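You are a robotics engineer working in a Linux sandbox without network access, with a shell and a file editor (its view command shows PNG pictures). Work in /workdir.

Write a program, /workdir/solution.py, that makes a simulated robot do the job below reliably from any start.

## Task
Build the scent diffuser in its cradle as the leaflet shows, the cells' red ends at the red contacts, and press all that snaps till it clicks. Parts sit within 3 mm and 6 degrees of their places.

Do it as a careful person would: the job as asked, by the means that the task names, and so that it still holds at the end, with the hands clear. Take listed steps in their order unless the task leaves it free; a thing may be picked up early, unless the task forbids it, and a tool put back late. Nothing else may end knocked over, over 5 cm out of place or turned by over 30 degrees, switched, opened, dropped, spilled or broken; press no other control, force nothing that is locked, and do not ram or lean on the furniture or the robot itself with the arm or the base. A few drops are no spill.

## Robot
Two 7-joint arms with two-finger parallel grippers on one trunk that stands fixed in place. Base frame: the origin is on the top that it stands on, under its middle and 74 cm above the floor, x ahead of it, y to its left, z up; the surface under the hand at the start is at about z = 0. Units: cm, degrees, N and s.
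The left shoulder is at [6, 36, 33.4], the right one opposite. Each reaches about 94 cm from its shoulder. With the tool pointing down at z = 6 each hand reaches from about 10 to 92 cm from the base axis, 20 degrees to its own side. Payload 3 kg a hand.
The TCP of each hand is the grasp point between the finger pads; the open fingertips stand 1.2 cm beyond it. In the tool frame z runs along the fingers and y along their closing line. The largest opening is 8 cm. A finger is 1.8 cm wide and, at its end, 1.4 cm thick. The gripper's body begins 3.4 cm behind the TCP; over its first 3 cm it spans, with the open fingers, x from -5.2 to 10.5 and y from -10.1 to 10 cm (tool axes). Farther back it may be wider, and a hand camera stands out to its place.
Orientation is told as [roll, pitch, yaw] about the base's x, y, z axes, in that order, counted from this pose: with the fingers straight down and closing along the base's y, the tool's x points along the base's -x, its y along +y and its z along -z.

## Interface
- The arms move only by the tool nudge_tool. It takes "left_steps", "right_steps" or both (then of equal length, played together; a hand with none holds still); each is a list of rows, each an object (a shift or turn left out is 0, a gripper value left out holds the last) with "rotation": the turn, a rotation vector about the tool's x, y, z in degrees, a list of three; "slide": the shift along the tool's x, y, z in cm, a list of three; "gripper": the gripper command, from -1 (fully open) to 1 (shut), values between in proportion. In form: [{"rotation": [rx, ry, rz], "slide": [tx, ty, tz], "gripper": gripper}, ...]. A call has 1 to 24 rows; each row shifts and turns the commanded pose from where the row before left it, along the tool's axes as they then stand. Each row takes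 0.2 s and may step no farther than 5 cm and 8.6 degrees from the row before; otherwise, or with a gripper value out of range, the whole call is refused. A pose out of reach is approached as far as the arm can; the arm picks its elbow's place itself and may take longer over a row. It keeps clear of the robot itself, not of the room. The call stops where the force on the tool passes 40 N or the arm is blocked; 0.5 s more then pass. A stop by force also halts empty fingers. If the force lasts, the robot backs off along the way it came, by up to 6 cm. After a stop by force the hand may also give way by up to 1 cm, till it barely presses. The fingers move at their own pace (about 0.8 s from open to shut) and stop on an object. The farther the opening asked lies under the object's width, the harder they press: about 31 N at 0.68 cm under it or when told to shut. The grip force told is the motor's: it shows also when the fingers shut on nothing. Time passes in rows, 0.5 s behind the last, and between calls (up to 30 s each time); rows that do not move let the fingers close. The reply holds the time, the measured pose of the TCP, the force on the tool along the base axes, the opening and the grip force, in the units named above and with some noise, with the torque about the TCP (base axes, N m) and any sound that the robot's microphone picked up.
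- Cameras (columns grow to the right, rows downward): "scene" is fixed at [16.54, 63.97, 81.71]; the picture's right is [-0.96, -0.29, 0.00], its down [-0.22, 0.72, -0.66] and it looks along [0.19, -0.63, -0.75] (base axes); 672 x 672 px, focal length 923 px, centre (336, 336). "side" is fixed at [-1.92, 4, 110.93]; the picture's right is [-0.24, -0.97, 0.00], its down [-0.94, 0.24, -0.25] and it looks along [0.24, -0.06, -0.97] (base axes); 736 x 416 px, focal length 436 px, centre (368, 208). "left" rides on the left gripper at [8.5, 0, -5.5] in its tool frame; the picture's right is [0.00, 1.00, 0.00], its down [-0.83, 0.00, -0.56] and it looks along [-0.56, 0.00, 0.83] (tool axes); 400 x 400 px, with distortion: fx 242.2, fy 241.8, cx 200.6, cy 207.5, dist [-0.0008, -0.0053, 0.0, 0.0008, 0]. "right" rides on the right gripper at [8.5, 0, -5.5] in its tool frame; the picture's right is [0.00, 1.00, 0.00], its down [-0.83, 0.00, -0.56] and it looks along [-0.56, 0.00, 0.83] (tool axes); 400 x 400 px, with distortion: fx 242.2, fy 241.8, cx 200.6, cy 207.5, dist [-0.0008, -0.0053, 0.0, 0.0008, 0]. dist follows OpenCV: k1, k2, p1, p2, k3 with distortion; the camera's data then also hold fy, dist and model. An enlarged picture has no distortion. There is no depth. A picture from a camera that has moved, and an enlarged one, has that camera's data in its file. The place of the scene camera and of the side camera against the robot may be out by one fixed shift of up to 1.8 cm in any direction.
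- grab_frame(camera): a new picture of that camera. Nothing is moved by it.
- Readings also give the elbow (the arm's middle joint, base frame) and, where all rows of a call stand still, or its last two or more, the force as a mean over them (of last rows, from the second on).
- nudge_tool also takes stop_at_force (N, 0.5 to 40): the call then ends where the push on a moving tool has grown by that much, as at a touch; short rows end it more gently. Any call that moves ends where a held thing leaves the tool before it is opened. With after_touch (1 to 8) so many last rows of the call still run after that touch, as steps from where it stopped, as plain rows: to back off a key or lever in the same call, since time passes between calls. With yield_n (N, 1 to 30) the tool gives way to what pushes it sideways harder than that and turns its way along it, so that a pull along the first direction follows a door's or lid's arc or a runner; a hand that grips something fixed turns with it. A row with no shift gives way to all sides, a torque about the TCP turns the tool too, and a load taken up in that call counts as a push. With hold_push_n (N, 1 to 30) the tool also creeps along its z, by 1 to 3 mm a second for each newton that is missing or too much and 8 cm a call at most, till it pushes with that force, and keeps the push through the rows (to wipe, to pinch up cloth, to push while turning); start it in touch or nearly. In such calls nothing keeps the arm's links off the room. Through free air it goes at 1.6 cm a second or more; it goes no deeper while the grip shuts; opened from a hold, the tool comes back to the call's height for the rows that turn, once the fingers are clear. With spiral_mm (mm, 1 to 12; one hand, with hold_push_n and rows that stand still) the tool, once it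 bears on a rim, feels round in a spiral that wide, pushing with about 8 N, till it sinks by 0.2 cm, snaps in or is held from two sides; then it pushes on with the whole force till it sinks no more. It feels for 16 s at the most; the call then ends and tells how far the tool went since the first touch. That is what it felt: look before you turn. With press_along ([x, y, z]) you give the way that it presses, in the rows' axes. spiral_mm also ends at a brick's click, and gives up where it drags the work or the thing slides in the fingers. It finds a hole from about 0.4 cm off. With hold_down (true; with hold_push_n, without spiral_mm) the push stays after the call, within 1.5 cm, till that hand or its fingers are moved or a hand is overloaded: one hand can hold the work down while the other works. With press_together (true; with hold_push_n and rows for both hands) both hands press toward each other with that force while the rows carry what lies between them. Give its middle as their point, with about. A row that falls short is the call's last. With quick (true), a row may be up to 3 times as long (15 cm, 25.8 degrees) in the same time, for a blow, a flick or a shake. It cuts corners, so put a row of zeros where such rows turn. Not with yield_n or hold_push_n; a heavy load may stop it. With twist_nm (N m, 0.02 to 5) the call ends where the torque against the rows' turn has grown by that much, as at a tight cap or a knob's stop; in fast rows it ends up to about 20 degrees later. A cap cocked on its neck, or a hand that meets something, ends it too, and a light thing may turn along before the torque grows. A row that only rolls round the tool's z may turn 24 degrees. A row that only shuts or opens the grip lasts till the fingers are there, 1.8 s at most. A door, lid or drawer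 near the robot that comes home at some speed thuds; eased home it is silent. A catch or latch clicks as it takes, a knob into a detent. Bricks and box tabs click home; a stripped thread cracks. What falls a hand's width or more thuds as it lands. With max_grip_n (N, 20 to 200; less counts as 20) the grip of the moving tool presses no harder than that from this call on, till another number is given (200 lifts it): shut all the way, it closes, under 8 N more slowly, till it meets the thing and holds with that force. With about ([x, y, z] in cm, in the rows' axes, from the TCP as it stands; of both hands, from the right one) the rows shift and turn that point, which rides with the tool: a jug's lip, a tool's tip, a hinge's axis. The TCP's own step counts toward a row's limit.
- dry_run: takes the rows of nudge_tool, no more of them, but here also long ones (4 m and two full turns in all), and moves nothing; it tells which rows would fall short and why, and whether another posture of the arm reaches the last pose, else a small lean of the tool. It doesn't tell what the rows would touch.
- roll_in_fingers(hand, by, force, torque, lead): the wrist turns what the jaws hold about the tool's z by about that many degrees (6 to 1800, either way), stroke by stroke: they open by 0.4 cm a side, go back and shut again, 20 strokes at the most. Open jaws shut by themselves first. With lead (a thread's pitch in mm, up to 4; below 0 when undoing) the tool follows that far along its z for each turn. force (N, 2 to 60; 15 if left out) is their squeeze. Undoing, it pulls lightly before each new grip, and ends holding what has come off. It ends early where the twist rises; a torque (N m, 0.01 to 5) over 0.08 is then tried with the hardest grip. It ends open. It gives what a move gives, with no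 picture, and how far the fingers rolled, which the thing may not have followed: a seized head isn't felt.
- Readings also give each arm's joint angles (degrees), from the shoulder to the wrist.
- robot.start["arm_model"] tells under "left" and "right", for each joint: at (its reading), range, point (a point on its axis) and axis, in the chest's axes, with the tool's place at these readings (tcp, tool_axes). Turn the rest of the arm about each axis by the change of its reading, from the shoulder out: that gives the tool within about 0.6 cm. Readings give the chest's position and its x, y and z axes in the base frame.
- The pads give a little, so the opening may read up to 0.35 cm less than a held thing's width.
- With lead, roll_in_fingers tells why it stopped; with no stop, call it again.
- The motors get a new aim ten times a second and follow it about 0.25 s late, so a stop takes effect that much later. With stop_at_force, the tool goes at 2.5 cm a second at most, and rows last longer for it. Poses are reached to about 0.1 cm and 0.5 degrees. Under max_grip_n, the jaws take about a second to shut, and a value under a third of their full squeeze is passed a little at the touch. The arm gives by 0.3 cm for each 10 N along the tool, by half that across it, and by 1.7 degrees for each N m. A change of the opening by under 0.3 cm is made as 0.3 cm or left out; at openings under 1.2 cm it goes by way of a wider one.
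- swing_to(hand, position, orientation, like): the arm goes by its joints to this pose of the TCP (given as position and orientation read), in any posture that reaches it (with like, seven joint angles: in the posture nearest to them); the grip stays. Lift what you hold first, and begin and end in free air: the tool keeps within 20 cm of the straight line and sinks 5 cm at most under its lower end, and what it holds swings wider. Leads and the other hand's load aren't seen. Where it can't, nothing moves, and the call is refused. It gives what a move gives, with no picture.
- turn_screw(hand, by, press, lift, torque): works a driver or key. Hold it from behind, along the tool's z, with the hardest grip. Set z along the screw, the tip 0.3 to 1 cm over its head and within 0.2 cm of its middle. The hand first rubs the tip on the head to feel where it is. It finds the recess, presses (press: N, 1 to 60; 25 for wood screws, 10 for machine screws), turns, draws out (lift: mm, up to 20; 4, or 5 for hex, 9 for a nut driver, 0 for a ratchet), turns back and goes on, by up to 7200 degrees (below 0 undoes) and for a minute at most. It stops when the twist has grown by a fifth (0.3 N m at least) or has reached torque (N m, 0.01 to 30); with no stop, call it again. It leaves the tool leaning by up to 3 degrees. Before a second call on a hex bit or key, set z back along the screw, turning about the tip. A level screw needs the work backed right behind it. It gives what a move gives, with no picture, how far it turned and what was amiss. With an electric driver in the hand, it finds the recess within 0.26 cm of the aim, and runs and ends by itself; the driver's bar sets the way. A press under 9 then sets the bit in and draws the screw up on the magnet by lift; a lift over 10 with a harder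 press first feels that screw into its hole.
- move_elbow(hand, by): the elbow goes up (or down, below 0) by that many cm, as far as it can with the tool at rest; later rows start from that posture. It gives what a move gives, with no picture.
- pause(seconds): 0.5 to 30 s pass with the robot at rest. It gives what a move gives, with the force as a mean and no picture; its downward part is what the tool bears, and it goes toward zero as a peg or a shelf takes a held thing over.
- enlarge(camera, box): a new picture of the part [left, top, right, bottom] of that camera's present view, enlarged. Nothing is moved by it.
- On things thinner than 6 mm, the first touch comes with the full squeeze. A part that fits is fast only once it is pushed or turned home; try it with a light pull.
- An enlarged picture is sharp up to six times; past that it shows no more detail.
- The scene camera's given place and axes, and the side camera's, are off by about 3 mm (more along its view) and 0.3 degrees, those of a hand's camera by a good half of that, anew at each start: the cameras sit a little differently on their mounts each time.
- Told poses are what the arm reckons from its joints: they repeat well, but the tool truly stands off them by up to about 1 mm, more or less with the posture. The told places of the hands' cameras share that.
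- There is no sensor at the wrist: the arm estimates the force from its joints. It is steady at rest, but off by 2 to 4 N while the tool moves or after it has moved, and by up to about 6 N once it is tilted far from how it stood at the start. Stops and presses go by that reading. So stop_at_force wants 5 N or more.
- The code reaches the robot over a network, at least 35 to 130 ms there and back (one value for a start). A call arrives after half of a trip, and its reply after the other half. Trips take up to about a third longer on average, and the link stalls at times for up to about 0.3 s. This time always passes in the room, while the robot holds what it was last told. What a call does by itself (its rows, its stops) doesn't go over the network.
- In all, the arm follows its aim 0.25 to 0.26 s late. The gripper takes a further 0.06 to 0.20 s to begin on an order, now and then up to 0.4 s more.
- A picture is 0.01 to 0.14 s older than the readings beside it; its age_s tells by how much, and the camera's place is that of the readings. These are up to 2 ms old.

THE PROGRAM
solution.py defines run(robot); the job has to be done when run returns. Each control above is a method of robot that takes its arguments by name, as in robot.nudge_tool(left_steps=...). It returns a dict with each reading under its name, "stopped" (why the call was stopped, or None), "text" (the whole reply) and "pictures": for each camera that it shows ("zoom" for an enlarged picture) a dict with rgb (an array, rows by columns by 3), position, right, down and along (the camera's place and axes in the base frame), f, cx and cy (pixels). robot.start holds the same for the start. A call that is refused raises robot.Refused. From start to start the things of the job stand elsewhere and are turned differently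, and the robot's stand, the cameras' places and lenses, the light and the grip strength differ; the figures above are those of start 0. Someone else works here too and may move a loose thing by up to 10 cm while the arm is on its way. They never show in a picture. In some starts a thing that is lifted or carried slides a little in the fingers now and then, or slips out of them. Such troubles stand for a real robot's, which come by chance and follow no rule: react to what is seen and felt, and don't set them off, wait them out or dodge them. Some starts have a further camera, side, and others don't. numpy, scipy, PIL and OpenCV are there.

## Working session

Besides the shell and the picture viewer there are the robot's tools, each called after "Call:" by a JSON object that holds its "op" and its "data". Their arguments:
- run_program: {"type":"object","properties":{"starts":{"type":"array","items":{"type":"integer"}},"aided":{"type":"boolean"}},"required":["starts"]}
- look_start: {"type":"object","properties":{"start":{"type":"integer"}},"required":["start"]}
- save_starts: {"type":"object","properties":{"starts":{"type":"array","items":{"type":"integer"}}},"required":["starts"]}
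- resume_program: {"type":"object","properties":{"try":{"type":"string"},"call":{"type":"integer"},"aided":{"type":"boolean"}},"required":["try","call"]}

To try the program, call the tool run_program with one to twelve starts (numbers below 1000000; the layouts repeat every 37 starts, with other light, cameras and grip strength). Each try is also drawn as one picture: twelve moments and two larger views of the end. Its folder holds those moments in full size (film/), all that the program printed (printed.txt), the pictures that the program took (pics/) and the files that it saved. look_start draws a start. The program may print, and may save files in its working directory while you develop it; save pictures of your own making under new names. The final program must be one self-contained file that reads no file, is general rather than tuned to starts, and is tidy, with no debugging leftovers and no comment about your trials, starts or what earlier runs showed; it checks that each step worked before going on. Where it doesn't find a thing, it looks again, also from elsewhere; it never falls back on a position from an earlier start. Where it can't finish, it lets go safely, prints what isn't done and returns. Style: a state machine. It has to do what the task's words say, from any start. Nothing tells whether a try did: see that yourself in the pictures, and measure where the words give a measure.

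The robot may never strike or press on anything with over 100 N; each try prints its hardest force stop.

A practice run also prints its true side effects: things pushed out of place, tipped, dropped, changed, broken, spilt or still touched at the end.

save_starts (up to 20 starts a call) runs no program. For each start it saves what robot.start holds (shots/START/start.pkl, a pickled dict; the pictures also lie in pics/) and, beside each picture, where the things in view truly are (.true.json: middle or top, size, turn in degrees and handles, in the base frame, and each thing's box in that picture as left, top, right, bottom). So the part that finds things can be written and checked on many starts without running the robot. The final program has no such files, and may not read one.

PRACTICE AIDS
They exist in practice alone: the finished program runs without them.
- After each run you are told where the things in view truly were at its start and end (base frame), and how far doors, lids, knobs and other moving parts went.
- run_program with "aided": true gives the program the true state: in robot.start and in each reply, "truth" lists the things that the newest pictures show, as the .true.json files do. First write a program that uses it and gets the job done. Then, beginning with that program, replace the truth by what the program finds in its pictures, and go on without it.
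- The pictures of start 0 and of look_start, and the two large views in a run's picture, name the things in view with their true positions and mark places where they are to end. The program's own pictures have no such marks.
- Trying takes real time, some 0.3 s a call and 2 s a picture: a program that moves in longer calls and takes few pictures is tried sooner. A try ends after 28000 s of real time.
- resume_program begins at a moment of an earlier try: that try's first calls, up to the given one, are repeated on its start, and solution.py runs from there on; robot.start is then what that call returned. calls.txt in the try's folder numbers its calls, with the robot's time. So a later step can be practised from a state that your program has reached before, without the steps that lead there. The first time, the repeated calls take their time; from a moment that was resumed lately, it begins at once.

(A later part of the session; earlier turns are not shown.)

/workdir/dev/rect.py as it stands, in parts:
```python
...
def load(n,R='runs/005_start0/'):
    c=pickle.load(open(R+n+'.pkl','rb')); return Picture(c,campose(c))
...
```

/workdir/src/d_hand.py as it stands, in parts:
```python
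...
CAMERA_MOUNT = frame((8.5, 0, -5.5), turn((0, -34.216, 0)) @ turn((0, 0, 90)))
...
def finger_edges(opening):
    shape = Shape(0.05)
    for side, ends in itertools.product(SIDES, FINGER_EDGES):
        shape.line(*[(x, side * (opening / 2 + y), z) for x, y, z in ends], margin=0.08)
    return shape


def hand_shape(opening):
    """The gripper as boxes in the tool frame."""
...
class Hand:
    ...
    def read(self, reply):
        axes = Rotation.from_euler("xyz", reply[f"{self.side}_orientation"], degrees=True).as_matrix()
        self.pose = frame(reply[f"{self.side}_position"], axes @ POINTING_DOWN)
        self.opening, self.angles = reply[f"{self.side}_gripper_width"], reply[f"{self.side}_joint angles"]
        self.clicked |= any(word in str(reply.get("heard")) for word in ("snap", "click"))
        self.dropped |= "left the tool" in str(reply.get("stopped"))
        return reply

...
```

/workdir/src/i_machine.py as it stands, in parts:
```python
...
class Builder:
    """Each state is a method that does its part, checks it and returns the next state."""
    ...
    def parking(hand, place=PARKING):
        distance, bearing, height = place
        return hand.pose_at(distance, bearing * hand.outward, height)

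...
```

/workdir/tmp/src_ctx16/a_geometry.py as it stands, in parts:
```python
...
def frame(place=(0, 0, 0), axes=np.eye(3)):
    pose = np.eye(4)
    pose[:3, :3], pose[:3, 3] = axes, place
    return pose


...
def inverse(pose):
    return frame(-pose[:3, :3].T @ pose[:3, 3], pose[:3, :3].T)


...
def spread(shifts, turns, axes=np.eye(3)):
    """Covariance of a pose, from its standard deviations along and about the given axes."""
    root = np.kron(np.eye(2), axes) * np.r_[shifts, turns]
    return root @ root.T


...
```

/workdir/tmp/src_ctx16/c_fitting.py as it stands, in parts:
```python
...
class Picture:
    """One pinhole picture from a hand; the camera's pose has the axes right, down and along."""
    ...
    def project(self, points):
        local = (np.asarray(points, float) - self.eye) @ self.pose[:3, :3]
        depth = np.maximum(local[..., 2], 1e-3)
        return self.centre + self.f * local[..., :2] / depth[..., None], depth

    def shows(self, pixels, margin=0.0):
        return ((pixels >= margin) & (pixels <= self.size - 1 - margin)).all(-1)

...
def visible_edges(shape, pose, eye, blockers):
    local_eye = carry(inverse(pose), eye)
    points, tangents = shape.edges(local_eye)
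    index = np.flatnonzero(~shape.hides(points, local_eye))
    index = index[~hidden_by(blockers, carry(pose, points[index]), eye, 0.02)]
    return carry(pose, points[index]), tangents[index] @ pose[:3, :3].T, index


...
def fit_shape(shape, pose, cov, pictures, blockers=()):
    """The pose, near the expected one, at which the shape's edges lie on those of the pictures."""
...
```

```bash
cd /workdir && ls runs/078_start6039/film runs/078_start6054/film; python - <<'E'
import cv2,numpy as np,glob
a=cv2.imread(sorted(glob.glob('runs/078_start6039/film/*'))[8]); b=cv2.imread(sorted(glob.glob('runs/078_start6054/film/*'))[10]); c=cv2.imread(sorted(glob.glob('runs/078_start6054/film/*'))[0])
print(a.shape)
A=cv2.resize(a[260:420,230:390],(480,480),interpolation=cv2.INTER_CUBIC); B=cv2.resize(b[410:530,210:330],(480,480),interpolation=cv2.INTER_CUBIC);C=cv2.resize(c[410:530,210:330],(480,480),interpolation=cv2.INTER_CUBIC)
cv2.imwrite('tmp/v.png',np.hstack([A,B,C]))
E
cat src/e_kit.py
```

```text
runs/078_start6039/film:
00_0s.png
01_70s.png
02_97s.png
03_136s.png
04_171s.png
05_263s.png
06_370s.png
07_589s.png
08_821s.png
09_1211s.png
10_1421s.png
11_1639s.png

runs/078_start6054/film:
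00_0s.png
01_24s.png
02_88s.png
03_112s.png
04_143s.png
05_236s.png
06_291s.png
07_402s.png
08_497s.png
09_678s.png
10_991s.png
11_1066s.png
(400, 640, 3)

# ----------------------------------------------------------------------------
# What is known of each kind of thing, and the leaflet's steps
# ----------------------------------------------------------------------------

ALONG, ACROSS, FIFTHS = (0, 180), (90, 270), (0, 18, 36, 54)   # yaws of the tool
LEANS = (0, -27, -22, -16, -8, 8, 15, 22, 30, 38, 46, 54)
END_OVER_END = frame((0, 0, 6.8), turn((180, 0, 0)))   # of the two tall parts, the bundle and the sleeve


@dataclass(eq=False)
class Grip:
    pose: np.ndarray  # of the tool, in the part's frame
    width: float
    final: bool       # whether the part can be put in its seat this way


def grips(point, width, yaws=(0,), slides=(0,), seating=range(-16, 31), deeper=0.0):
    """Ways to take a part at the point. Slid along x or at a lean unfit for seating, they only move it about."""
    found = []
    for yaw, lean, slide in itertools.product(yaws, LEANS, slides):
        final, (cosine, sine) = lean in seating and slide == 0, polar(1.0, lean)
        lift = FINGERTIP * (cosine - 1) + FINGER_WIDTH / 2 * abs(sine) - (0 if final else deeper)
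        found.append(Grip(frame(np.add(point, (slide, 0, lift)), tool_axes(yaw, lean)), width, final))
    return found


def side_grips(width):
    """Ways to take a tall part from its side: near an end to stand it up or lay it down, in the middle to move it."""
    return [Grip(end @ frame((0, 0, height), tool_axes(0, lean)), width, False)
            for end in (np.eye(4), END_OVER_END) for height, lean in [(5.6, -44), (5.6, -36), (3.4, -90), (3.4, -70)]]


def standing_or_lying(radius):
    return np.eye(4), frame((-3.4, 0, radius), LYING)


def lies(pose):
    """Whether a part in this pose is on its side."""
    return bool(abs(pose[2, 2]) < 0.7)


@dataclass(eq=False)
class Kind:
    name: str
    shape: Shape
    colour: str
    period: float = 0                         # the turn about z that leaves it the same; 0 where it is round
    grips: list = field(default_factory=list)
    marks: tuple = ()                         # patches that tell it apart: colour, middle, radius
    side_marks: tuple = ()                    # the same when it lies on its side
    rests: tuple = (np.eye(4),)               # the ways in which it may lie on the table
    squashed: float = 0                       # the width of a soft part in the grip
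    grip_force: float = 200
    tumbles: bool = False                     # it is so short that a fall may leave it in any of its rests

    @cached_property
    def height(self):
        return self.shape.skin[:, 2].max()

    @cached_property
    def twins(self):
        """The moves that leave the part as it was."""
        return np.array([flat(yaw=yaw) for yaw in np.arange(0, 360, self.period or 15)])


def small_kind(name, shape, colour, width, grip_height):
    """A short round part. Fallen over, it is taken toward the fingertips' corner that ends lowest as it is righted."""
    height = shape.skin[:, 2].max()
    on_side, on_head = frame((-height / 2, 0, width / 2), LYING), frame((0, 0, height), turn((0, 180, 0)))
    fallen = [Grip(inverse(rest) @ flat(*np.clip(-3 * grip.pose[:2, 2], -0.45, 0.45)) @ grip.pose, span, False)
              for rest, span, yaws in [(on_side, width, ALONG), (on_side, height, ACROSS), (on_head, width, ALONG)]
              for grip in grips((0, 0, grip_height - 0.1), span, yaws)]
    off_centre = [grip for grip in grips((0, 0, grip_height), width, slides=(-0.5, 0.5)) if grip.pose[2, 2] < -0.95]
    return Kind(name, shape, colour, 0, grips((0, 0, grip_height), width) + off_centre + fallen,
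                rests=(np.eye(4), on_side, on_head), tumbles=True)


CRADLE = Kind("cradle", cradle_shape(), "white", 180, marks=[("dark", (a * 9.17, 0, 1.2), 0.25) for a in SIDES])
RACK = Kind("cell rack", rack_shape(), "white", 180,
            marks=[("dark", (a * 2.4, b * 1.6, 0.8), 0.25) for a in SIDES for b in SIDES])
CHASSIS = Kind("chassis", chassis_shape(), "grey", 360, grips((-0.5, 0, 1.47), 5.8, ALONG, (0, -4.5, 5.5), deeper=0.12),
               marks=[("red", (-2.92, b * 1.1, 2.0), 0.4) for b in SIDES])
FAN = Kind("fan", fan_shape(), "dark", 90, grips((0, 0, 1.4), 4.0), marks=[("white", (0, 0, 1.0), 0.45)])
RETAINER = small_kind("fan retainer", button_shape(0.6, 0.9, 0.17), "orange", 1.2, 1.4)
BOARD = Kind("circuit board", board_shape(), "green", 360,
             grips((0, 0.45, 1.55), 1.36, ACROSS) + grips((0, -0.128, 1.5), 3.22, ALONG, seating=()),
             marks=[("pale", (0, 0.8, 1.16), 0.55)] + [("neutral", (a * 1.1, -1.3, 0.9), 0.35) for a in SIDES])
CELL = Kind("cell", cell_shape(), "lime", 360,
            grips((0, 0, 1.65), 1.42, ALONG, np.arange(-4, 5) / 2) + grips((0, 0, 1.5), 5.0, ACROSS, seating=()),
            marks=[("red", (1.8, 0, 1.1), 0.4)])
COVER = Kind("cover", cover_shape(), "white", 360, grips((0, 0, 2.4), 5.8, ALONG, (0, -5, 5)),
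             marks=[("not white", (-5.6, 0, 2.9), 1.7)])
HATCH = Kind("battery hatch", hatch_shape(), "teal", 180,
             grips((0, 0, 2.03), 1.19) + grips((0, 0, 2.03), 2.7, (90,)), marks=[("teal", (0, 0, 1.6), 1.2)])
RED_CAP = small_kind("red key cap", button_shape(0.7, 1.1, 0.225), "red", 1.4, 1.4)
GREEN_CAP = small_kind("green key cap", button_shape(0.7, 1.1, 0.225), "green", 1.4, 1.4)
KNOB = small_kind("speed knob", knob_shape(), "dark", 1.85, 1.5)
FILTER = Kind("filter pad", filter_shape(), "dark", 0, grips((0, 0, 1.7), 4.0, seating=range(-8, 9), deeper=0.35),
              marks=[("dark", (0, 0, 0.9), 0.6)], squashed=2.8, grip_force=20)
CUP = Kind("turret cup", cup_shape(), "teal", 72, grips((0, 0, 1.7), 5.5, FIFTHS))
BUNDLE = Kind("tube bundle", bundle_shape(), "pale", 72, grips((0, 0, 6.4), 3.96, (90, 126)) + side_grips(3.96),
              marks=[("pale", (0, 0, 6.8), 1.6)], rests=standing_or_lying(1.97),
              side_marks=[("orange", (*polar(2.07, angle), 3.93), 0) for angle in range(144, 217, 9)])
SLEEVE = Kind("clear sleeve", sleeve_shape(), "hazy", 0, grips((0, 0, 6.0), 5.52) + side_grips(5.52),
              rests=standing_or_lying(2.762), grip_force=20)
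VENT_CAP = Kind("vent cap", vent_cap_shape(), "white", 72, grips((0, 0, 2.0), 5.53, FIFTHS))


@dataclass(eq=False)
class Step:
    kind: Kind
    seat: tuple           # in the chassis' frame
    depth: float          # how far the part goes in
    snaps: bool = True
    pushes: tuple = (8, 15, 21, 24, 28)   # the forces that are tried while the fingers hold it
    proud: float = 0.3    # how far above the seat it may rest before it is pushed home
    straddle: float = 0   # the opening at which the fingertips bear on the part
    let_go: float = 0     # how far above the seat it is let go, where the fingers have no room to take it home


LEAFLET = [
    Step(CHASSIS, (0, 0, 0), 0.7, snaps=False, let_go=0.15),
    Step(FAN, (TURRET_X, 0, 1.4), 1.6, snaps=False, pushes=(10,)),
    Step(RETAINER, (TURRET_X + 1.6, 1.6, 2.4), 0.6),
    Step(RETAINER, (TURRET_X - 1.6, -1.6, 2.4), 0.6),
    Step(BOARD, (0, 0, 1.9), 0.7, snaps=False, pushes=(10,)),
    Step(CELL, (-5.6, 1.1, 1.5), 1.4, proud=0.7),
    Step(CELL, (-5.6, -1.1, 1.5), 1.4, let_go=1.05),
    Step(COVER, (0, 0, 0.8), 3.9, straddle=3.6),
    Step(HATCH, (-5.6, 0, 3.3), 0.5),
    Step(RED_CAP, (1.1, -1.3, 3.9), 0.8),
    Step(GREEN_CAP, (-1.1, -1.3, 3.9), 0.8),
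    Step(KNOB, (0, 0.8, 3.9), 0.9),
    Step(FILTER, (TURRET_X, 0, 3.7), 0.5, snaps=False),
    Step(CUP, (TURRET_X, 0, 3.7), 0.9, straddle=3.6),
    Step(BUNDLE, (TURRET_X, 0, 4.88), 2.3, snaps=False, pushes=(10,)),
    Step(SLEEVE, (TURRET_X, 0, 5.6), 6.1, straddle=4.2),
    Step(VENT_CAP, (TURRET_X, 0, 11.83), 0.7),
]
CRADLE_FLOOR, COVER_TOP = 0.6, 2.9

# The sleeve's ends look alike, but the vent cap snaps into only one: the cap is tried lightly on the standing sleeve.
TRIAL = Step(VENT_CAP, (0, 0, 6.1), 0.7)
PLUG_LENGTH = 0.6     # from the cap on the sleeve's rim down to its seat
CATCH_HEIGHT = 0.11   # how far above its seat it rests on the catch


@dataclass(eq=False)
class Thing:
    kind: Kind
    pose: np.ndarray
    rating: float = 1.0
    perched: bool = False   # it has fallen onto other things

    def points(self):
        return carry(self.pose, self.kind.shape.skin)

    def middle(self):
        return carry(self.pose, self.kind.height / 2 * UP)

    def upright(self):
        return self.pose[2, 2] > 0.9

    def is_near(self, seat):
        steps = np.array([step_between(seat, pose) for pose in self.pose @ self.kind.twins])
        return bool((np.linalg.norm(steps.reshape(-1, 2, 3), axis=2) < (1.0, 12)).all(1).any())

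    def body(self):
        return self.kind.shape, self.poseTraceback (most recent call last):
  File "<stdin>", line 4, in <module>
cv2.error: OpenCV(4.12.0) /io/opencv/modules/imgproc/src/resize.cpp:4208: error: (-215:Assertion failed) !ssize.empty() in function 'resize'
```

View /workdir/tmp/v.png

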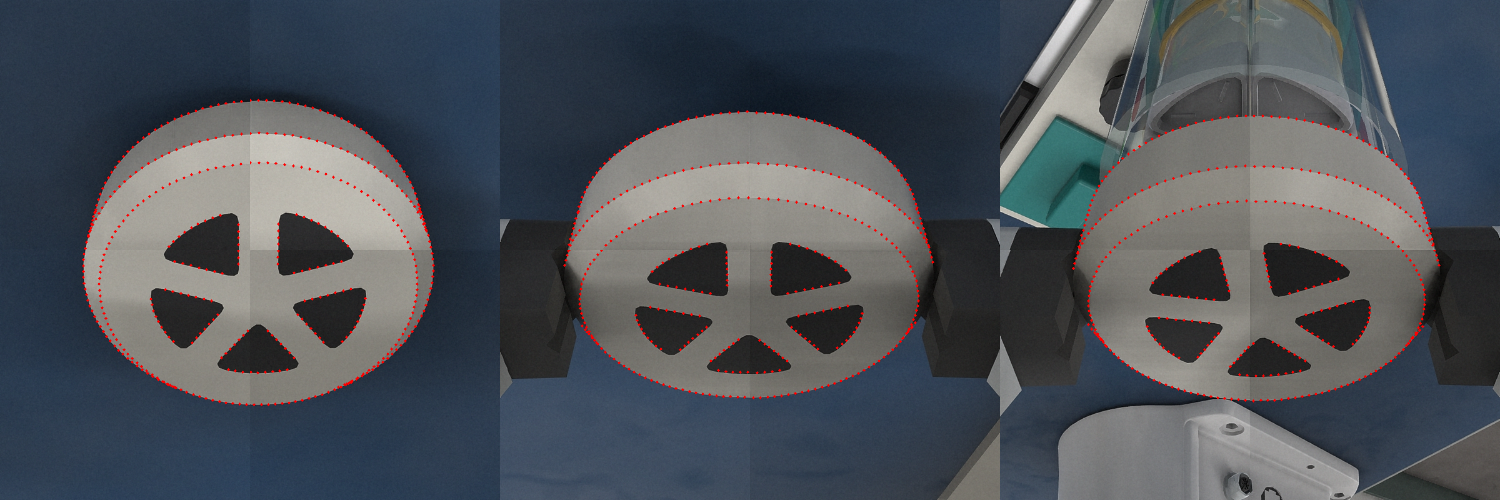

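```bash
cd /workdir && cat src/d_hand.py; cat dev/t_room.py; awk '{print $4}' runs/078_start6039/calls.txt | head -260 | uniq -c | awk '{printf "%s%s ",$1,substr($2,1,2)}'; ls runs/078_start6039/pics | head -12
```

```text
# ----------------------------------------------------------------------------
# One arm with its gripper and camera
# ----------------------------------------------------------------------------

CAMERA_MOUNT = frame((8.5, 0, -5.5), turn((0, -34.216, 0)) @ turn((0, 0, 90)))
FINGERTIP, FINGER_WIDTH, WIDE_OPEN = 1.2, 1.8, 8.0
FINGER_EDGES = [((0.872, 0.913, -0.499), (0.826, 0.924, 0.999)), ((0.85, 0.785, -0.501), (-0.85, 0.786, -0.492)),
                ((0.738, 0.101, 1.107), (0.748, 0.8, 1.122)), ((-0.858, 0.05, -0.481), (-0.865, 0.699, -0.495))]
CAMERA_BOX = np.array([(3.0, -2.2, -9.5), (10.6, 2.2, -4.5)])
FINGERS, PALM = slice(0, 6), slice(6, 11)  # among the hand's boxes
WRIST_LENGTH, WRIST_OFFSET = 20.7, 8.8
WRIST_SWEEP = np.array([[(-15, -8, -27), (15, 8, -14.7)], [(-8, -15, -27), (8, 15, -14.7)]])   # at any roll
FREE_AIR = 32.0                             # above all that stands on the table
HARD_PUSH = 22.0
EASY_POSTURE = (-32, 0, 135, 0, 77, 0)      # the joints after the first, with the tool pointing down


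def finger_edges(opening):
    shape = Shape(0.05)
    for side, ends in itertools.product(SIDES, FINGER_EDGES):
        shape.line(*[(x, side * (opening / 2 + y), z) for x, y, z in ends], margin=0.08)
    return shape


def hand_shape(opening):
    """The gripper as boxes in the tool frame."""
    shape, gap = Shape(), opening / 2
    for side in SIDES:
        shape.block(both(FINGER_WIDTH / 2), (side * gap, side * (gap + 1.45)), (-0.6, FINGERTIP))
        shape.block(both(1.0), (side * (gap + 0.8), side * (gap + 2.1)), (-1.8, -0.6))
        shape.block(both(1.1), (side * (gap + 1.2), side * (gap + 2.65)), (-3.4, -1.8))
    shape.block(both(2.2), both(10.3), (-4.2, -3.4)).block(both(3.2), both(10.3), (-10.5, -4.2))
    shape.block((-5.2, -3.0), both(2.2), (-9.6, -5.4)).block(both(6.0), both(6.0), (-28.0, -10.5))
    return shape


@cache
def hand_boxes(opening):
    return np.array(hand_shape(opening).boxes + [CAMERA_BOX])


def tool_axes(yaw, lean=0.0):
    """Fingers down, then leaned about their closing line; a lean above 0 lifts the camera."""
    return turn((0, 0, yaw)) @ turn((0, lean, 0)) @ POINTING_DOWN


def tool_yaw(pose):
    return heading(pose[:3, 1]) - 90


def rows_along(start, poses, pace, twist=8.0):
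    rows = []
    for end in poses:
        step = step_between(start, end)
        count = int(np.ceil(max(np.linalg.norm(step[:3]) / pace, np.linalg.norm(step[3:]) / twist, 1e-3)))
        for k in range(count):
            axes = shifted(start, step * k / count)[:3, :3]
            rows.append({"slide": (step[:3] @ axes / count).tolist(), "rotation": (step[3:] @ axes / count).tolist()})
        start = end
    return rows


def apart(a, b):
    """Distance and angle between two poses."""
    return np.linalg.norm(step_between(a, b).reshape(2, 3), axis=1)


class Hand:
    def __init__(self, robot, side):
        self.robot, self.side, self.mount = robot, side, CAMERA_MOUNT
        self.shoulder = np.array(robot.start["chest position"]) + robot.start["arm_model"][side]["point"][0]
        self.outward = np.sign(self.shoulder[1])
        self.sense = robot.start["arm_model"][side]["axis"][0][2]
        self.roll_middle = -45.0 * self.outward
        self.clicked, self.dropped, self.shunned = False, False, []
        self.read(robot.start)
        self.lens = robot.start["pictures"][side]
        self.camera_shift = self.lens["position"] - (self.pose @ CAMERA_MOUNT)[:3, 3]

    def read(self, reply):
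        axes = Rotation.from_euler("xyz", reply[f"{self.side}_orientation"], degrees=True).as_matrix()
        self.pose = frame(reply[f"{self.side}_position"], axes @ POINTING_DOWN)
        self.opening, self.angles = reply[f"{self.side}_gripper_width"], reply[f"{self.side}_joint angles"]
        self.clicked |= any(word in str(reply.get("heard")) for word in ("snap", "click"))
        self.dropped |= "left the tool" in str(reply.get("stopped"))
        return reply

    # Moving

    def send(self, rows, **options):
        """Plays the rows; tells whether they all ran."""
        for first in range(0, len(rows), 24):
            if self.read(self.robot.nudge_tool(**{f"{self.side}_steps": rows[first:first + 24]}, **options))["stopped"]:
                return False
        return True

    def follow(self, poses, pace=4.0, **options):
        return self.send(rows_along(self.pose, poses, pace), **options)

    def reach(self, pose, pace=2.0, within=0.025, **options):
        """Goes to the pose and takes out what the joints' friction leaves."""
        for _ in range(4):
            if not self.follow([pose], pace, **options) or (apart(self.pose, pose) < (within, 10 * within)).all():
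                break
        return (apart(self.pose, pose) < (0.3, 2.0)).all()

    def rise(self, by, pace=1.5):
        return self.follow([raised(self.pose, by)], pace)

    def swing_high(self, pose):
        """A move well above everything on the table."""
        return self.follow(self.arc(self.round_shoulder(self.pose), self.round_shoulder(pose)), 4.8)

    def push(self, force, **options):
        """Pushes straight down, however the tool leans. A hard push circles a little, so that nothing sticks."""
        rows = [{}] * 6
        if force > HARD_PUSH:
            circle = [(0, 0, 0), *((*polar(0.12, angle), 0) for angle in range(0, 361, 45)), (0, 0, 0)]
            rows[3:3] = [{"slide": slide.tolist()} for slide in np.diff(circle, axis=0) @ self.pose[:3, :3]]
        return self.send(rows, hold_push_n=force, press_along=(-self.pose[2, :3]).tolist(), **options)

    def open_to(self, opening, **options):
        return self.send([{"gripper": float(np.clip(1 - 2 * opening / WIDE_OPEN, -1, 1))}], **options)

    def rest(self, seconds=0.5):
        self.read(self.robot.pause(seconds=seconds))

    def move_elbow(self, by):
        self.read(self.robot.move_elbow(hand=self.side, by=by))

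    def swing_to(self, pose, angles):
        """Goes to the pose by the joints, in a posture like these angles; tells whether the arm found a way."""
        orientation = Rotation.from_matrix(pose[:3, :3] @ POINTING_DOWN).as_euler("xyz", degrees=True)
        with suppress(self.robot.Refused):
            self.read(self.robot.swing_to(hand=self.side, position=pose[:3, 3].tolist(),
                                          orientation=orientation.tolist(), like=angles.tolist()))
            return True
        return False

    def unwind(self, pose):
        """Brings the arm back to its easy posture at a pose high in free air; by stages, where one swing won't do."""
        easy, nearer = (np.array([self.sense * bearing, *EASY_POSTURE])
                        for bearing in (self.round_shoulder(pose)[1], self.round_shoulder(self.pose)[1] / 2))
        if (np.abs(self.angles - easy).max() < 35 and apart(self.pose, pose)[0] < 3) or self.swing_to(pose, easy):
            return
        stages = [*np.linspace(self.angles, nearer, 10)[1:], *np.linspace(nearer, easy, 3)[1:]]
        if all(self.tool_at(angles)[2, 3] > FREE_AIR - 5 for angles in stages):
            for angles in stages:
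                self.swing_to(self.tool_at(angles), angles)
            self.swing_to(pose, easy)

    # Reach

    def tool_at(self, angles):
        model = self.robot.start["arm_model"][self.side]
        pose = frame(self.robot.start["chest position"])
        for point, axis, change in zip(model["point"], model["axis"], angles - model["at"]):
            pose = pose @ frame(point, turn(np.multiply(axis, change))) @ inverse(frame(point))
        return pose @ frame(model["tcp"], np.transpose(model["tool_axes"]))

    def can_follow(self, poses):
        rows = rows_along(self.pose, poses, 400, 170)
        return f"{self.side} hand would fall short" not in self.robot.dry_run(**{f"{self.side}_steps": rows})

    def strain(self, poses):
        """How near these tool poses are to the limits, at 1, that the reach, the wrist's roll and the other arm set."""
        x, y, z, place = np.moveaxis(poses[..., :3, :], -1, 0)
        away = place - WRIST_LENGTH * z - self.shoulder
        ahead, aside, axial = ((away * axis).sum(-1) for axis in (x, y, z))
        distance = np.hypot(axial, np.hypot(ahead, aside) - WRIST_OFFSET)
        roll = wrapped(np.degrees(np.arctan2(-aside, -ahead)) - self.roll_middle)
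        bearing = np.arctan2(*(place - self.shoulder).T[1::-1]).T
        twist = wrapped(np.degrees(np.arctan2(-y[..., 0], y[..., 1]) - bearing) - self.roll_middle)
        other_arm = np.hypot(away[..., 0], away[..., 1] + 2 * self.shoulder[1])
        return np.max([(46 - distance) / 26, (distance - 46) / 25, np.abs(roll) / 150, np.abs(twist) / 157,
                       (46 - other_arm) / 24], axis=0)

    def reluctance(self, poses):
        """The cost of trying these tool poses again, or poses near those that have failed."""
        cost = 0
        for pose in self.shunned:
            shift = np.linalg.norm(poses[..., :3, 3] - pose[:3, 3], axis=-1)
            angle = np.degrees(np.linalg.norm(poses[..., :3, :3] - pose[:3, :3], axis=(-2, -1)) / np.sqrt(2))
            cost = cost + np.where((shift < 0.7) & (angle < 5), np.inf, 3.0 * ((shift < 3) & (angle < 20)))
        return cost

    def wrist_is_straight(self):
        return self.angles[5] < 0

    def wrist_height(self, pose):
        """How high the forearm would end at this tool pose, with the wrist rolled as it is now."""
        return carry(pose, (*polar(WRIST_OFFSET, self.angles[6]), -WRIST_LENGTH))[2]

    def round_shoulder(self, pose):
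        """Distance and bearing from the shoulder, height, the wrist's roll and the tool's lean."""
        away = pose[:2, 3] - self.shoulder[:2]
        roll = self.roll_middle + wrapped(tool_yaw(pose) - heading(away) - self.roll_middle)
        lean = turn_of(turn((0, 0, -tool_yaw(pose))) @ pose[:3, :3] @ POINTING_DOWN)
        return np.r_[np.linalg.norm(away), heading(away), pose[2, 3], roll, lean]

    def pose_at(self, distance, bearing, z, roll=0.0, *lean):
        axes = turn((0, 0, bearing + roll)) @ turn(lean or (0, 0, 0)) @ POINTING_DOWN
        return frame((*(self.shoulder[:2] + polar(distance, bearing)), z), axes)

    def arc(self, a, b):
        """Poses that swing round the shoulder between two places told as by round_shoulder."""
        count = int(np.ceil(max(abs(b[1] - a[1]) / 15, abs(b[3] - a[3]) / 30, 1)))
        return [self.pose_at(*(a + (b - a) * share)) for share in np.linspace(0, 1, count + 1)[1:]]

    # Seeing

    def body(self):
        return hand_shape(self.opening), self.pose

    def enlarge(self, corner, side):
        box = [int(pixel) for pixel in (*corner, *np.add(corner, side))]
        data = self.robot.enlarge(camera=self.side, box=box)["pictures"]["zoom"]
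        axes = Rotation.from_matrix(np.c_[data["right"], data["down"], data["along"]]).as_matrix()
        pose = frame(data["position"] - self.camera_shift, axes) @ inverse(CAMERA_MOUNT) @ self.mount
        return Picture(data, pose, self.body())

    def quarters(self):
        half = len(self.lens["rgb"]) // 2
        return [self.enlarge(corner, half) for corner in itertools.product((0, half), repeat=2)]

    def photograph(self, points, margin=0.3, tiles=2):
        """Enlarged pictures, at most tiles by tiles, of as many of the points as the camera sees."""
        view = Picture(self.lens, self.pose @ self.mount, self.body())
        pixels, depth = view.project(points)
        seen = view.shows(pixels) & (depth > 2)
        if not seen.any():
            return []
        pixels, border = pixels[seen], margin * view.f / np.median(depth[seen])
        low, high = np.maximum(pixels.min(0) - border, 0), np.minimum(pixels.max(0) + border, view.size)
        side = int(np.ceil(max((high - low).max() / tiles, view.size[0] / 6)))
        if (high - low).max() < view.size[0] / 3.5:
            side = max(side, int(np.ceil((high - low).max())))
        counts = np.ceil((high - low) / side - 1e-6).astype(int)
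        pictures = []
        for cell in itertools.product(*map(range, counts)):
            corner = np.clip(np.round((low + high) / 2 + (cell - counts / 2) * side), 0, view.size - side)
            if (np.abs(pixels - corner - side / 2) < side / 2 + border / 2).all(1).any():
                pictures.append(self.enlarge(corner, side))
        return pictures

    def calibrate(self):
        """Finds how the camera sits on its mount from where it sees the fingers."""
        edges, along = finger_edges(self.opening), self.pose[:3, :3] @ self.mount[:3, 2]
        points = carry(self.pose, edges.points)
        pictures = [picture for side in SIDES
                    for picture in self.photograph(points[side * edges.points[:, 1] > 0], 0.5, 1)]
        cov = spread([0.1] * 3, [0.12] * 3)
        cov[:3, :3] += np.outer(along, along) * 0.04
        fit = fit_shape(edges, self.pose, cov, pictures)
        if fit.support > 0.45:
            self.mount = inverse(fit.pose) @ self.pose @ self.mount
        return fit.support > 0.45
from tr import *
import time
from types import SimpleNamespace as NS
KINDS={k.name:k for k in [CRADLE,RACK]+[s.kind for s in LEAFLET]}
def fake(side):
    h=Hand.__new__(Hand); h.side=side; h.outward=1 if side=='left' else -1; h.shoulder=np.array([6,36*h.outward,33.4]); h.roll_middle=-45*h.outward; h.shunned=[]; h.opening=8
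    h.pose=h.pose_at(38,65*h.outward,44); return h
HANDS=[fake('left'),fake('right')]
def bench_of(s):
    found=[Thing(KINDS[n],p) for n,p in pickle.load(open((sorted(glob.glob(f'/workdir/runs/*_start{s}/found0.pkl')) or [f'/workdir/tmp/found_{s}.pkl'])[-1],'rb'))]
    F=Finder(sum(survey(s),[]),Grid(flat(-8,-100),(90,180),.25)); b=Bench(); b.room=Room(F,found,HANDS)
    b.loose=[t for t in found if t.kind not in(CRADLE,RACK)]; b.fixtures=[t for t in found if t.kind is RACK]
    c=[t for t in found if t.kind is CRADLE][0]; b.work=flat(*c.pose[:2,3],.6,wrapped(heading(c.pose[:3,0])+90,180)-90); return b
def plot(b,k=3):
    im=np.zeros((125*k,240*k,3),np.uint8); px=lambda P:(np.c_[(125-P[:,1])*k,(105-P[:,0])*k]).astype(int)
    for u in px(b.room.grid.places(*np.nonzero(b.room.bare))): cv2.circle(im,tuple(u),1,(60,40,30),-1)
    P=b.room.points[np.argsort(b.room.points[:,2])]; C=cv2.applyColorMap(np.clip(P[:,2:]*8,0,255).astype(np.uint8),cv2.COLORMAP_JET)[:,0]
    for u,c in zip(px(P),C): cv2.circle(im,tuple(u),1,c.tolist(),-1)
    for t in b.loose+b.fixtures+b.placed(): cv2.polylines(im,[cv2.convexHull(px(t.points()).astype(np.int32))],True,(255,255,255))
    return im
if __name__=='__main__':
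    ims=[]
    for s in STARTS[:9]:
        t0=time.time(); b=bench_of(s); print(s,len(b.room.points),round(heading(b.room.grid.pose[:3,0])),round(heading(b.work[:3,0])+90),f'{time.time()-t0:.1f}s'); ims.append(plot(b)); pickle.dump((b.room.__dict__),open(f'/workdir/tmp/room_{s}.pkl','wb'))
    mont(ims,3,640)
2en 2nu 2en 4nu 4en 1nu 4en 1nu 4en 1nu 4en 2nu 4en 1nu 4en 1nu 4en 1nu 4en 1nu 1sw 1mo 1dr 3nu 4en 8nu 1pa 1nu 4en 1mo 1dr 4nu 4en 5nu 1mo 1dr 3nu 4en 9nu 1pa 1nu 4en 1sw 1mo 1dr 4nu 1pa 3nu 1mo 1dr 2nu 2sw 1nu 4en 1nu 4en 1nu 4en 1nu 4en 2nu 4en 1nu 4en 1nu 4en 1nu 4en 3nu 4en 1nu 4en 1nu 4en 1nu 4en 1nu 4en 3nu 4en 1nu 4en 1nu 4en 1nu 4en 1nu 4en 1nu 1mo 1dr 2nu 4en 1mo 1dr 1nu 4en 1mo 1dr 1nu 4en 1pa 3nu 1mo 1dr 3nu 2en 000_left.json
000_left.png
000_right.json
000_right.png
000_scene.json
000_scene.png
000_side.json
000_side.png
001_zoom.json
001_zoom.png
002_zoom.json
002_zoom.png
```

Call:
{"op": "save_starts", "data": {"starts": [6039,6054]}}

```text
shots/6039: start.pkl, pics/000_scene.true.json, pics/000_right.true.json, pics/000_left.true.json, pics/000_side.true.json
shots/6054: start.pkl, pics/000_scene.true.json, pics/000_right.true.json, pics/000_left.true.json, pics/000_side.true.json
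```

```bash
cd /workdir && cat runs/078_start6039/pics/001_zoom.json; cat > dev/t_final.py <<'E'
import sys,json,pickle,glob,time,os
exec(''.join(open(f).read() for f in sorted(glob.glob('/workdir/src/*.py'))))
np.set_printoptions(precision=2,suppress=True,linewidth=200)
class Run:
    def __init__(s,name):
        s.dir='/workdir/runs/'+name; S=pickle.load(open(f'/workdir/shots/{name.split("start")[1]}/start.pkl','rb'))
        class R: start=S
        s.hands=[Hand(R,'left'),Hand(R,'right')]; s.nums=sorted(int(os.path.basename(f).split('_')[0]) for f in glob.glob(s.dir+'/pics/*_zoom.json'))
        for h,ns in zip(s.hands,(s.nums[:2],s.nums[2:4])):
            P=[s.pic(n,h) for n in ns]; tool=P[0].hand[1]; along=tool[:3,:3]@CAMERA_MOUNT[:3,2]
            cov=spread([.1]*3,[.12]*3); cov[:3,:3]+=np.outer(along,along)*.04
            F=fit_shape(finger_edges(8),tool,cov,P); h.mount=inverse(F.pose)@tool@CAMERA_MOUNT; h.pose=Builder.parking(h)
    def meta(s,n): return {k:np.array(v) if isinstance(v,list) else v for k,v in json.load(open(f'{s.dir}/pics/{n:03d}_zoom.json')).items()}
    def pic(s,n,h,opening=8):
        d=s.meta(n); d['rgb']=cv2.imread(f'{s.dir}/pics/{n:03d}_zoom.png')[:,:,::-1].copy(); axes=Rotation.from_matrix(np.c_[d["right"],d["down"],d["along"]]).as_matrix()
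        tool=frame(d["position"]-h.camera_shift,axes)@inverse(CAMERA_MOUNT)
        return Picture(d,tool@h.mount,(hand_shape(opening),tool))
    def groups(s):
        G=[]
        for n in s.nums:
            if G and G[-1][-1]==n-1: G[-1].append(n)
            else: G.append([n])
        return G
    def survey(s,first,rounds=1):
        G=[g for g in s.groups() if g[0]>=first][:8*rounds]
        return [s.pic(n,s.hands[k//4%2]) for k,g in enumerate(G) for n in g]
def crop(P,at,rad,bodies=(),size=300,most=5):
    ims=[]
    for p in sorted(P,key=lambda p:np.linalg.norm(p.eye-at)):
        u=p.project(np.array([at],float))[0][0]
        if p.shows(u[None],5)[0]:
            r=int(rad*p.f/np.linalg.norm(p.eye-at)); im=cv2.resize(cv2.getRectSubPix(np.clip(p.rgb[:,:,::-1]*1.3,0,255).astype(np.uint8),(2*r,2*r),tuple(map(float,u))),(size,size),interpolation=cv2.INTER_CUBIC)
            for (sh,po),c in zip(bodies,[(0,255,255),(0,0,255),(255,0,255)]):
                for q in (p.project(visible_edges(sh,po,p.eye,[])[0])[0]-u)*size/2/r+size/2: cv2.circle(im,(int(q[0]),int(q[1])),0,c,-1)
            ims.append(im)
    return np.hstack((ims+[np.zeros((size,size,3),np.uint8)]*most)[:most])
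def quad(P,bodies=(),size=250):
    row=[]
    for p in P:
        im=np.clip(p.rgb[:,:,::-1]*1.3,0,255).astype(np.uint8).copy()
        for sh,po in bodies:
            u=p.project(visible_edges(sh,po,p.eye,[p.hand])[0])[0]
            for q in u[p.shows(u)]: cv2.circle(im,(int(q[0]),int(q[1])),2,(0,255,255),-1)
        row.append(cv2.resize(im,(size,size),interpolation=cv2.INTER_AREA))
    return np.hstack([np.vstack(row[:2]),np.vstack(row[2:])])
def show(*ims): cv2.imwrite('/workdir/tmp/v.png',np.vstack(ims))
E
cd dev && python - <<'E'
from t_final import *
R=Run('078_start6039'); G=R.groups()
print([(g[0],R.meta(g[0])['position'].round().astype(int).tolist()) for g in G[10:36]])
Q=[[R.pic(n,R.hands[1]) for n in g] for g in G[31:34]]
show(np.hstack([quad(q) for q in Q]))
E
```

```text
{"position": [35.01, 51.64, 40.09], "right": [-0.0014, 1.0, -0.0007], "down": [0.8269, 0.0016, 0.5624], "along": [0.5624, 0.0003, -0.8269], "f": 1089.0, "cx": 749.2, "cy": -236.5, "age_s": 0.017}[(52, [24, -62, 56]), (65, [29, 18, 9]), (69, [29, 18, 9]), (82, [26, 18, 6]), (94, [52, -43, 6]), (110, [55, -38, 13]), (127, [55, -38, 9]), (153, [26, 12, 56]), (158, [36, 28, 56]), (164, [36, 47, 56]), (169, [24, 62, 56]), (175, [26, -12, 55]), (179, [26, -12, 55]), (181, [36, -28, 56]), (186, [35, -47, 56]), (191, [24, -62, 56]), (200, [22, 2, 44]), (205, [37, 14, 44]), (210, [44, 33, 44]), (215, [40, 52, 44]), (220, [28, 67, 44]), (222, [28, 67, 44]), (228, [22, -2, 44]), (233, [37, -14, 44]), (239, [44, -33, 44]), (244, [40, -52, 44])]Traceback (most recent call last):
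  File "<stdin>", line 5, in <module>
  File "/workdir/dev/t_final.py", line 45, in quad
    return np.hstack([np.vstack(row[:2]),np.vstack(row[2:])])
           ~~~~~~~~~^^^^^^^^^^^^^^^^^^^^^^^^^^^^^^^^^^^^^^^^^
    return _nx.concatenate(arrs, 1, dtype=dtype, casting=casting)
           ~~~~~~~~~~~~~~~^^^^^^^^^^^^^^^^^^^^^^^^^^^^^^^^^^^^^^^
ValueError: all the input array dimensions except for the concatenation axis must match exactly, but along dimension 0, the array at index 0 has size 500 and the array at index 1 has size 250
```

View /workdir/tmp/v.png

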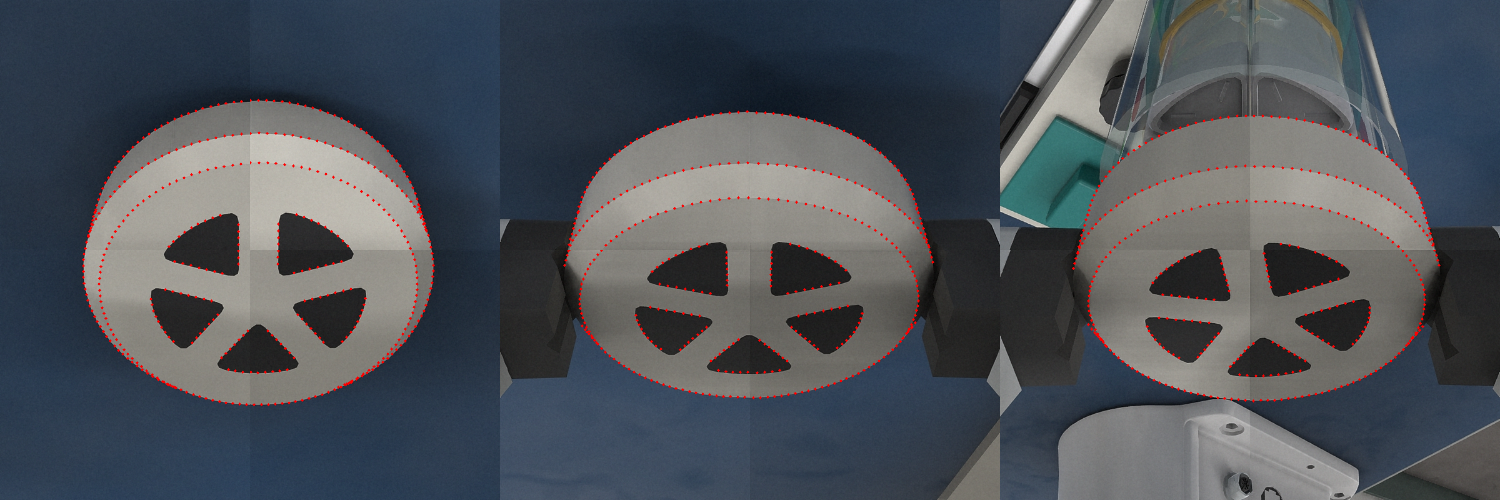

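```bash
cd /workdir/dev && python - <<'E'
s=open('t_final.py').read()
s=s.replace("if G and G[-1][-1]==n-1: G[-1].append(n)","if G and n-G[-1][-1]<3 and np.abs(s.meta(n)['position']-s.meta(G[-1][-1])['position']).max()<.2: G[-1].append(n)")
open('t_final.py','w').write(s)
from t_final import *
R=Run('078_start6039'); G=R.groups()
print([(g[0],len(g),R.meta(g[0])['position'].round().astype(int).tolist()) for g in G[26:40]])
Q=[[R.pic(n,R.hands[1]) for n in g] for g in G[31:34]]
show(np.hstack([quad(q) for q in Q]))
E
```

```text
[(215, 4, [40, 52, 44]), (220, 4, [28, 67, 44]), (228, 4, [22, -2, 44]), (233, 4, [37, -14, 44]), (239, 4, [44, -33, 44]), (244, 4, [40, -52, 44]), (249, 4, [28, -67, 44]), (259, 4, [44, 7, 17]), (266, 4, [35, 6, 17]), (274, 4, [48, 14, 17]), (288, 4, [26, 12, 56]), (294, 4, [36, 28, 56]), (299, 4, [35, 47, 56]), (304, 4, [24, 62, 55])]
```

```bash
cd /workdir/dev && python - <<'E'
from t_final import *
R=Run('078_start6039'); G=R.groups()
Q=[[R.pic(n,R.hands[1]) for n in g] for g in G[33:36]]
P=R.survey(153); 
show(np.hstack([quad(q) for q in Q]),crop(P+[R.pic(n,R.hands[k//5]) for k,g in enumerate(G[23:33]) for n in g],np.array([34,13,2]),12))
E
```

```text
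(no output)
```

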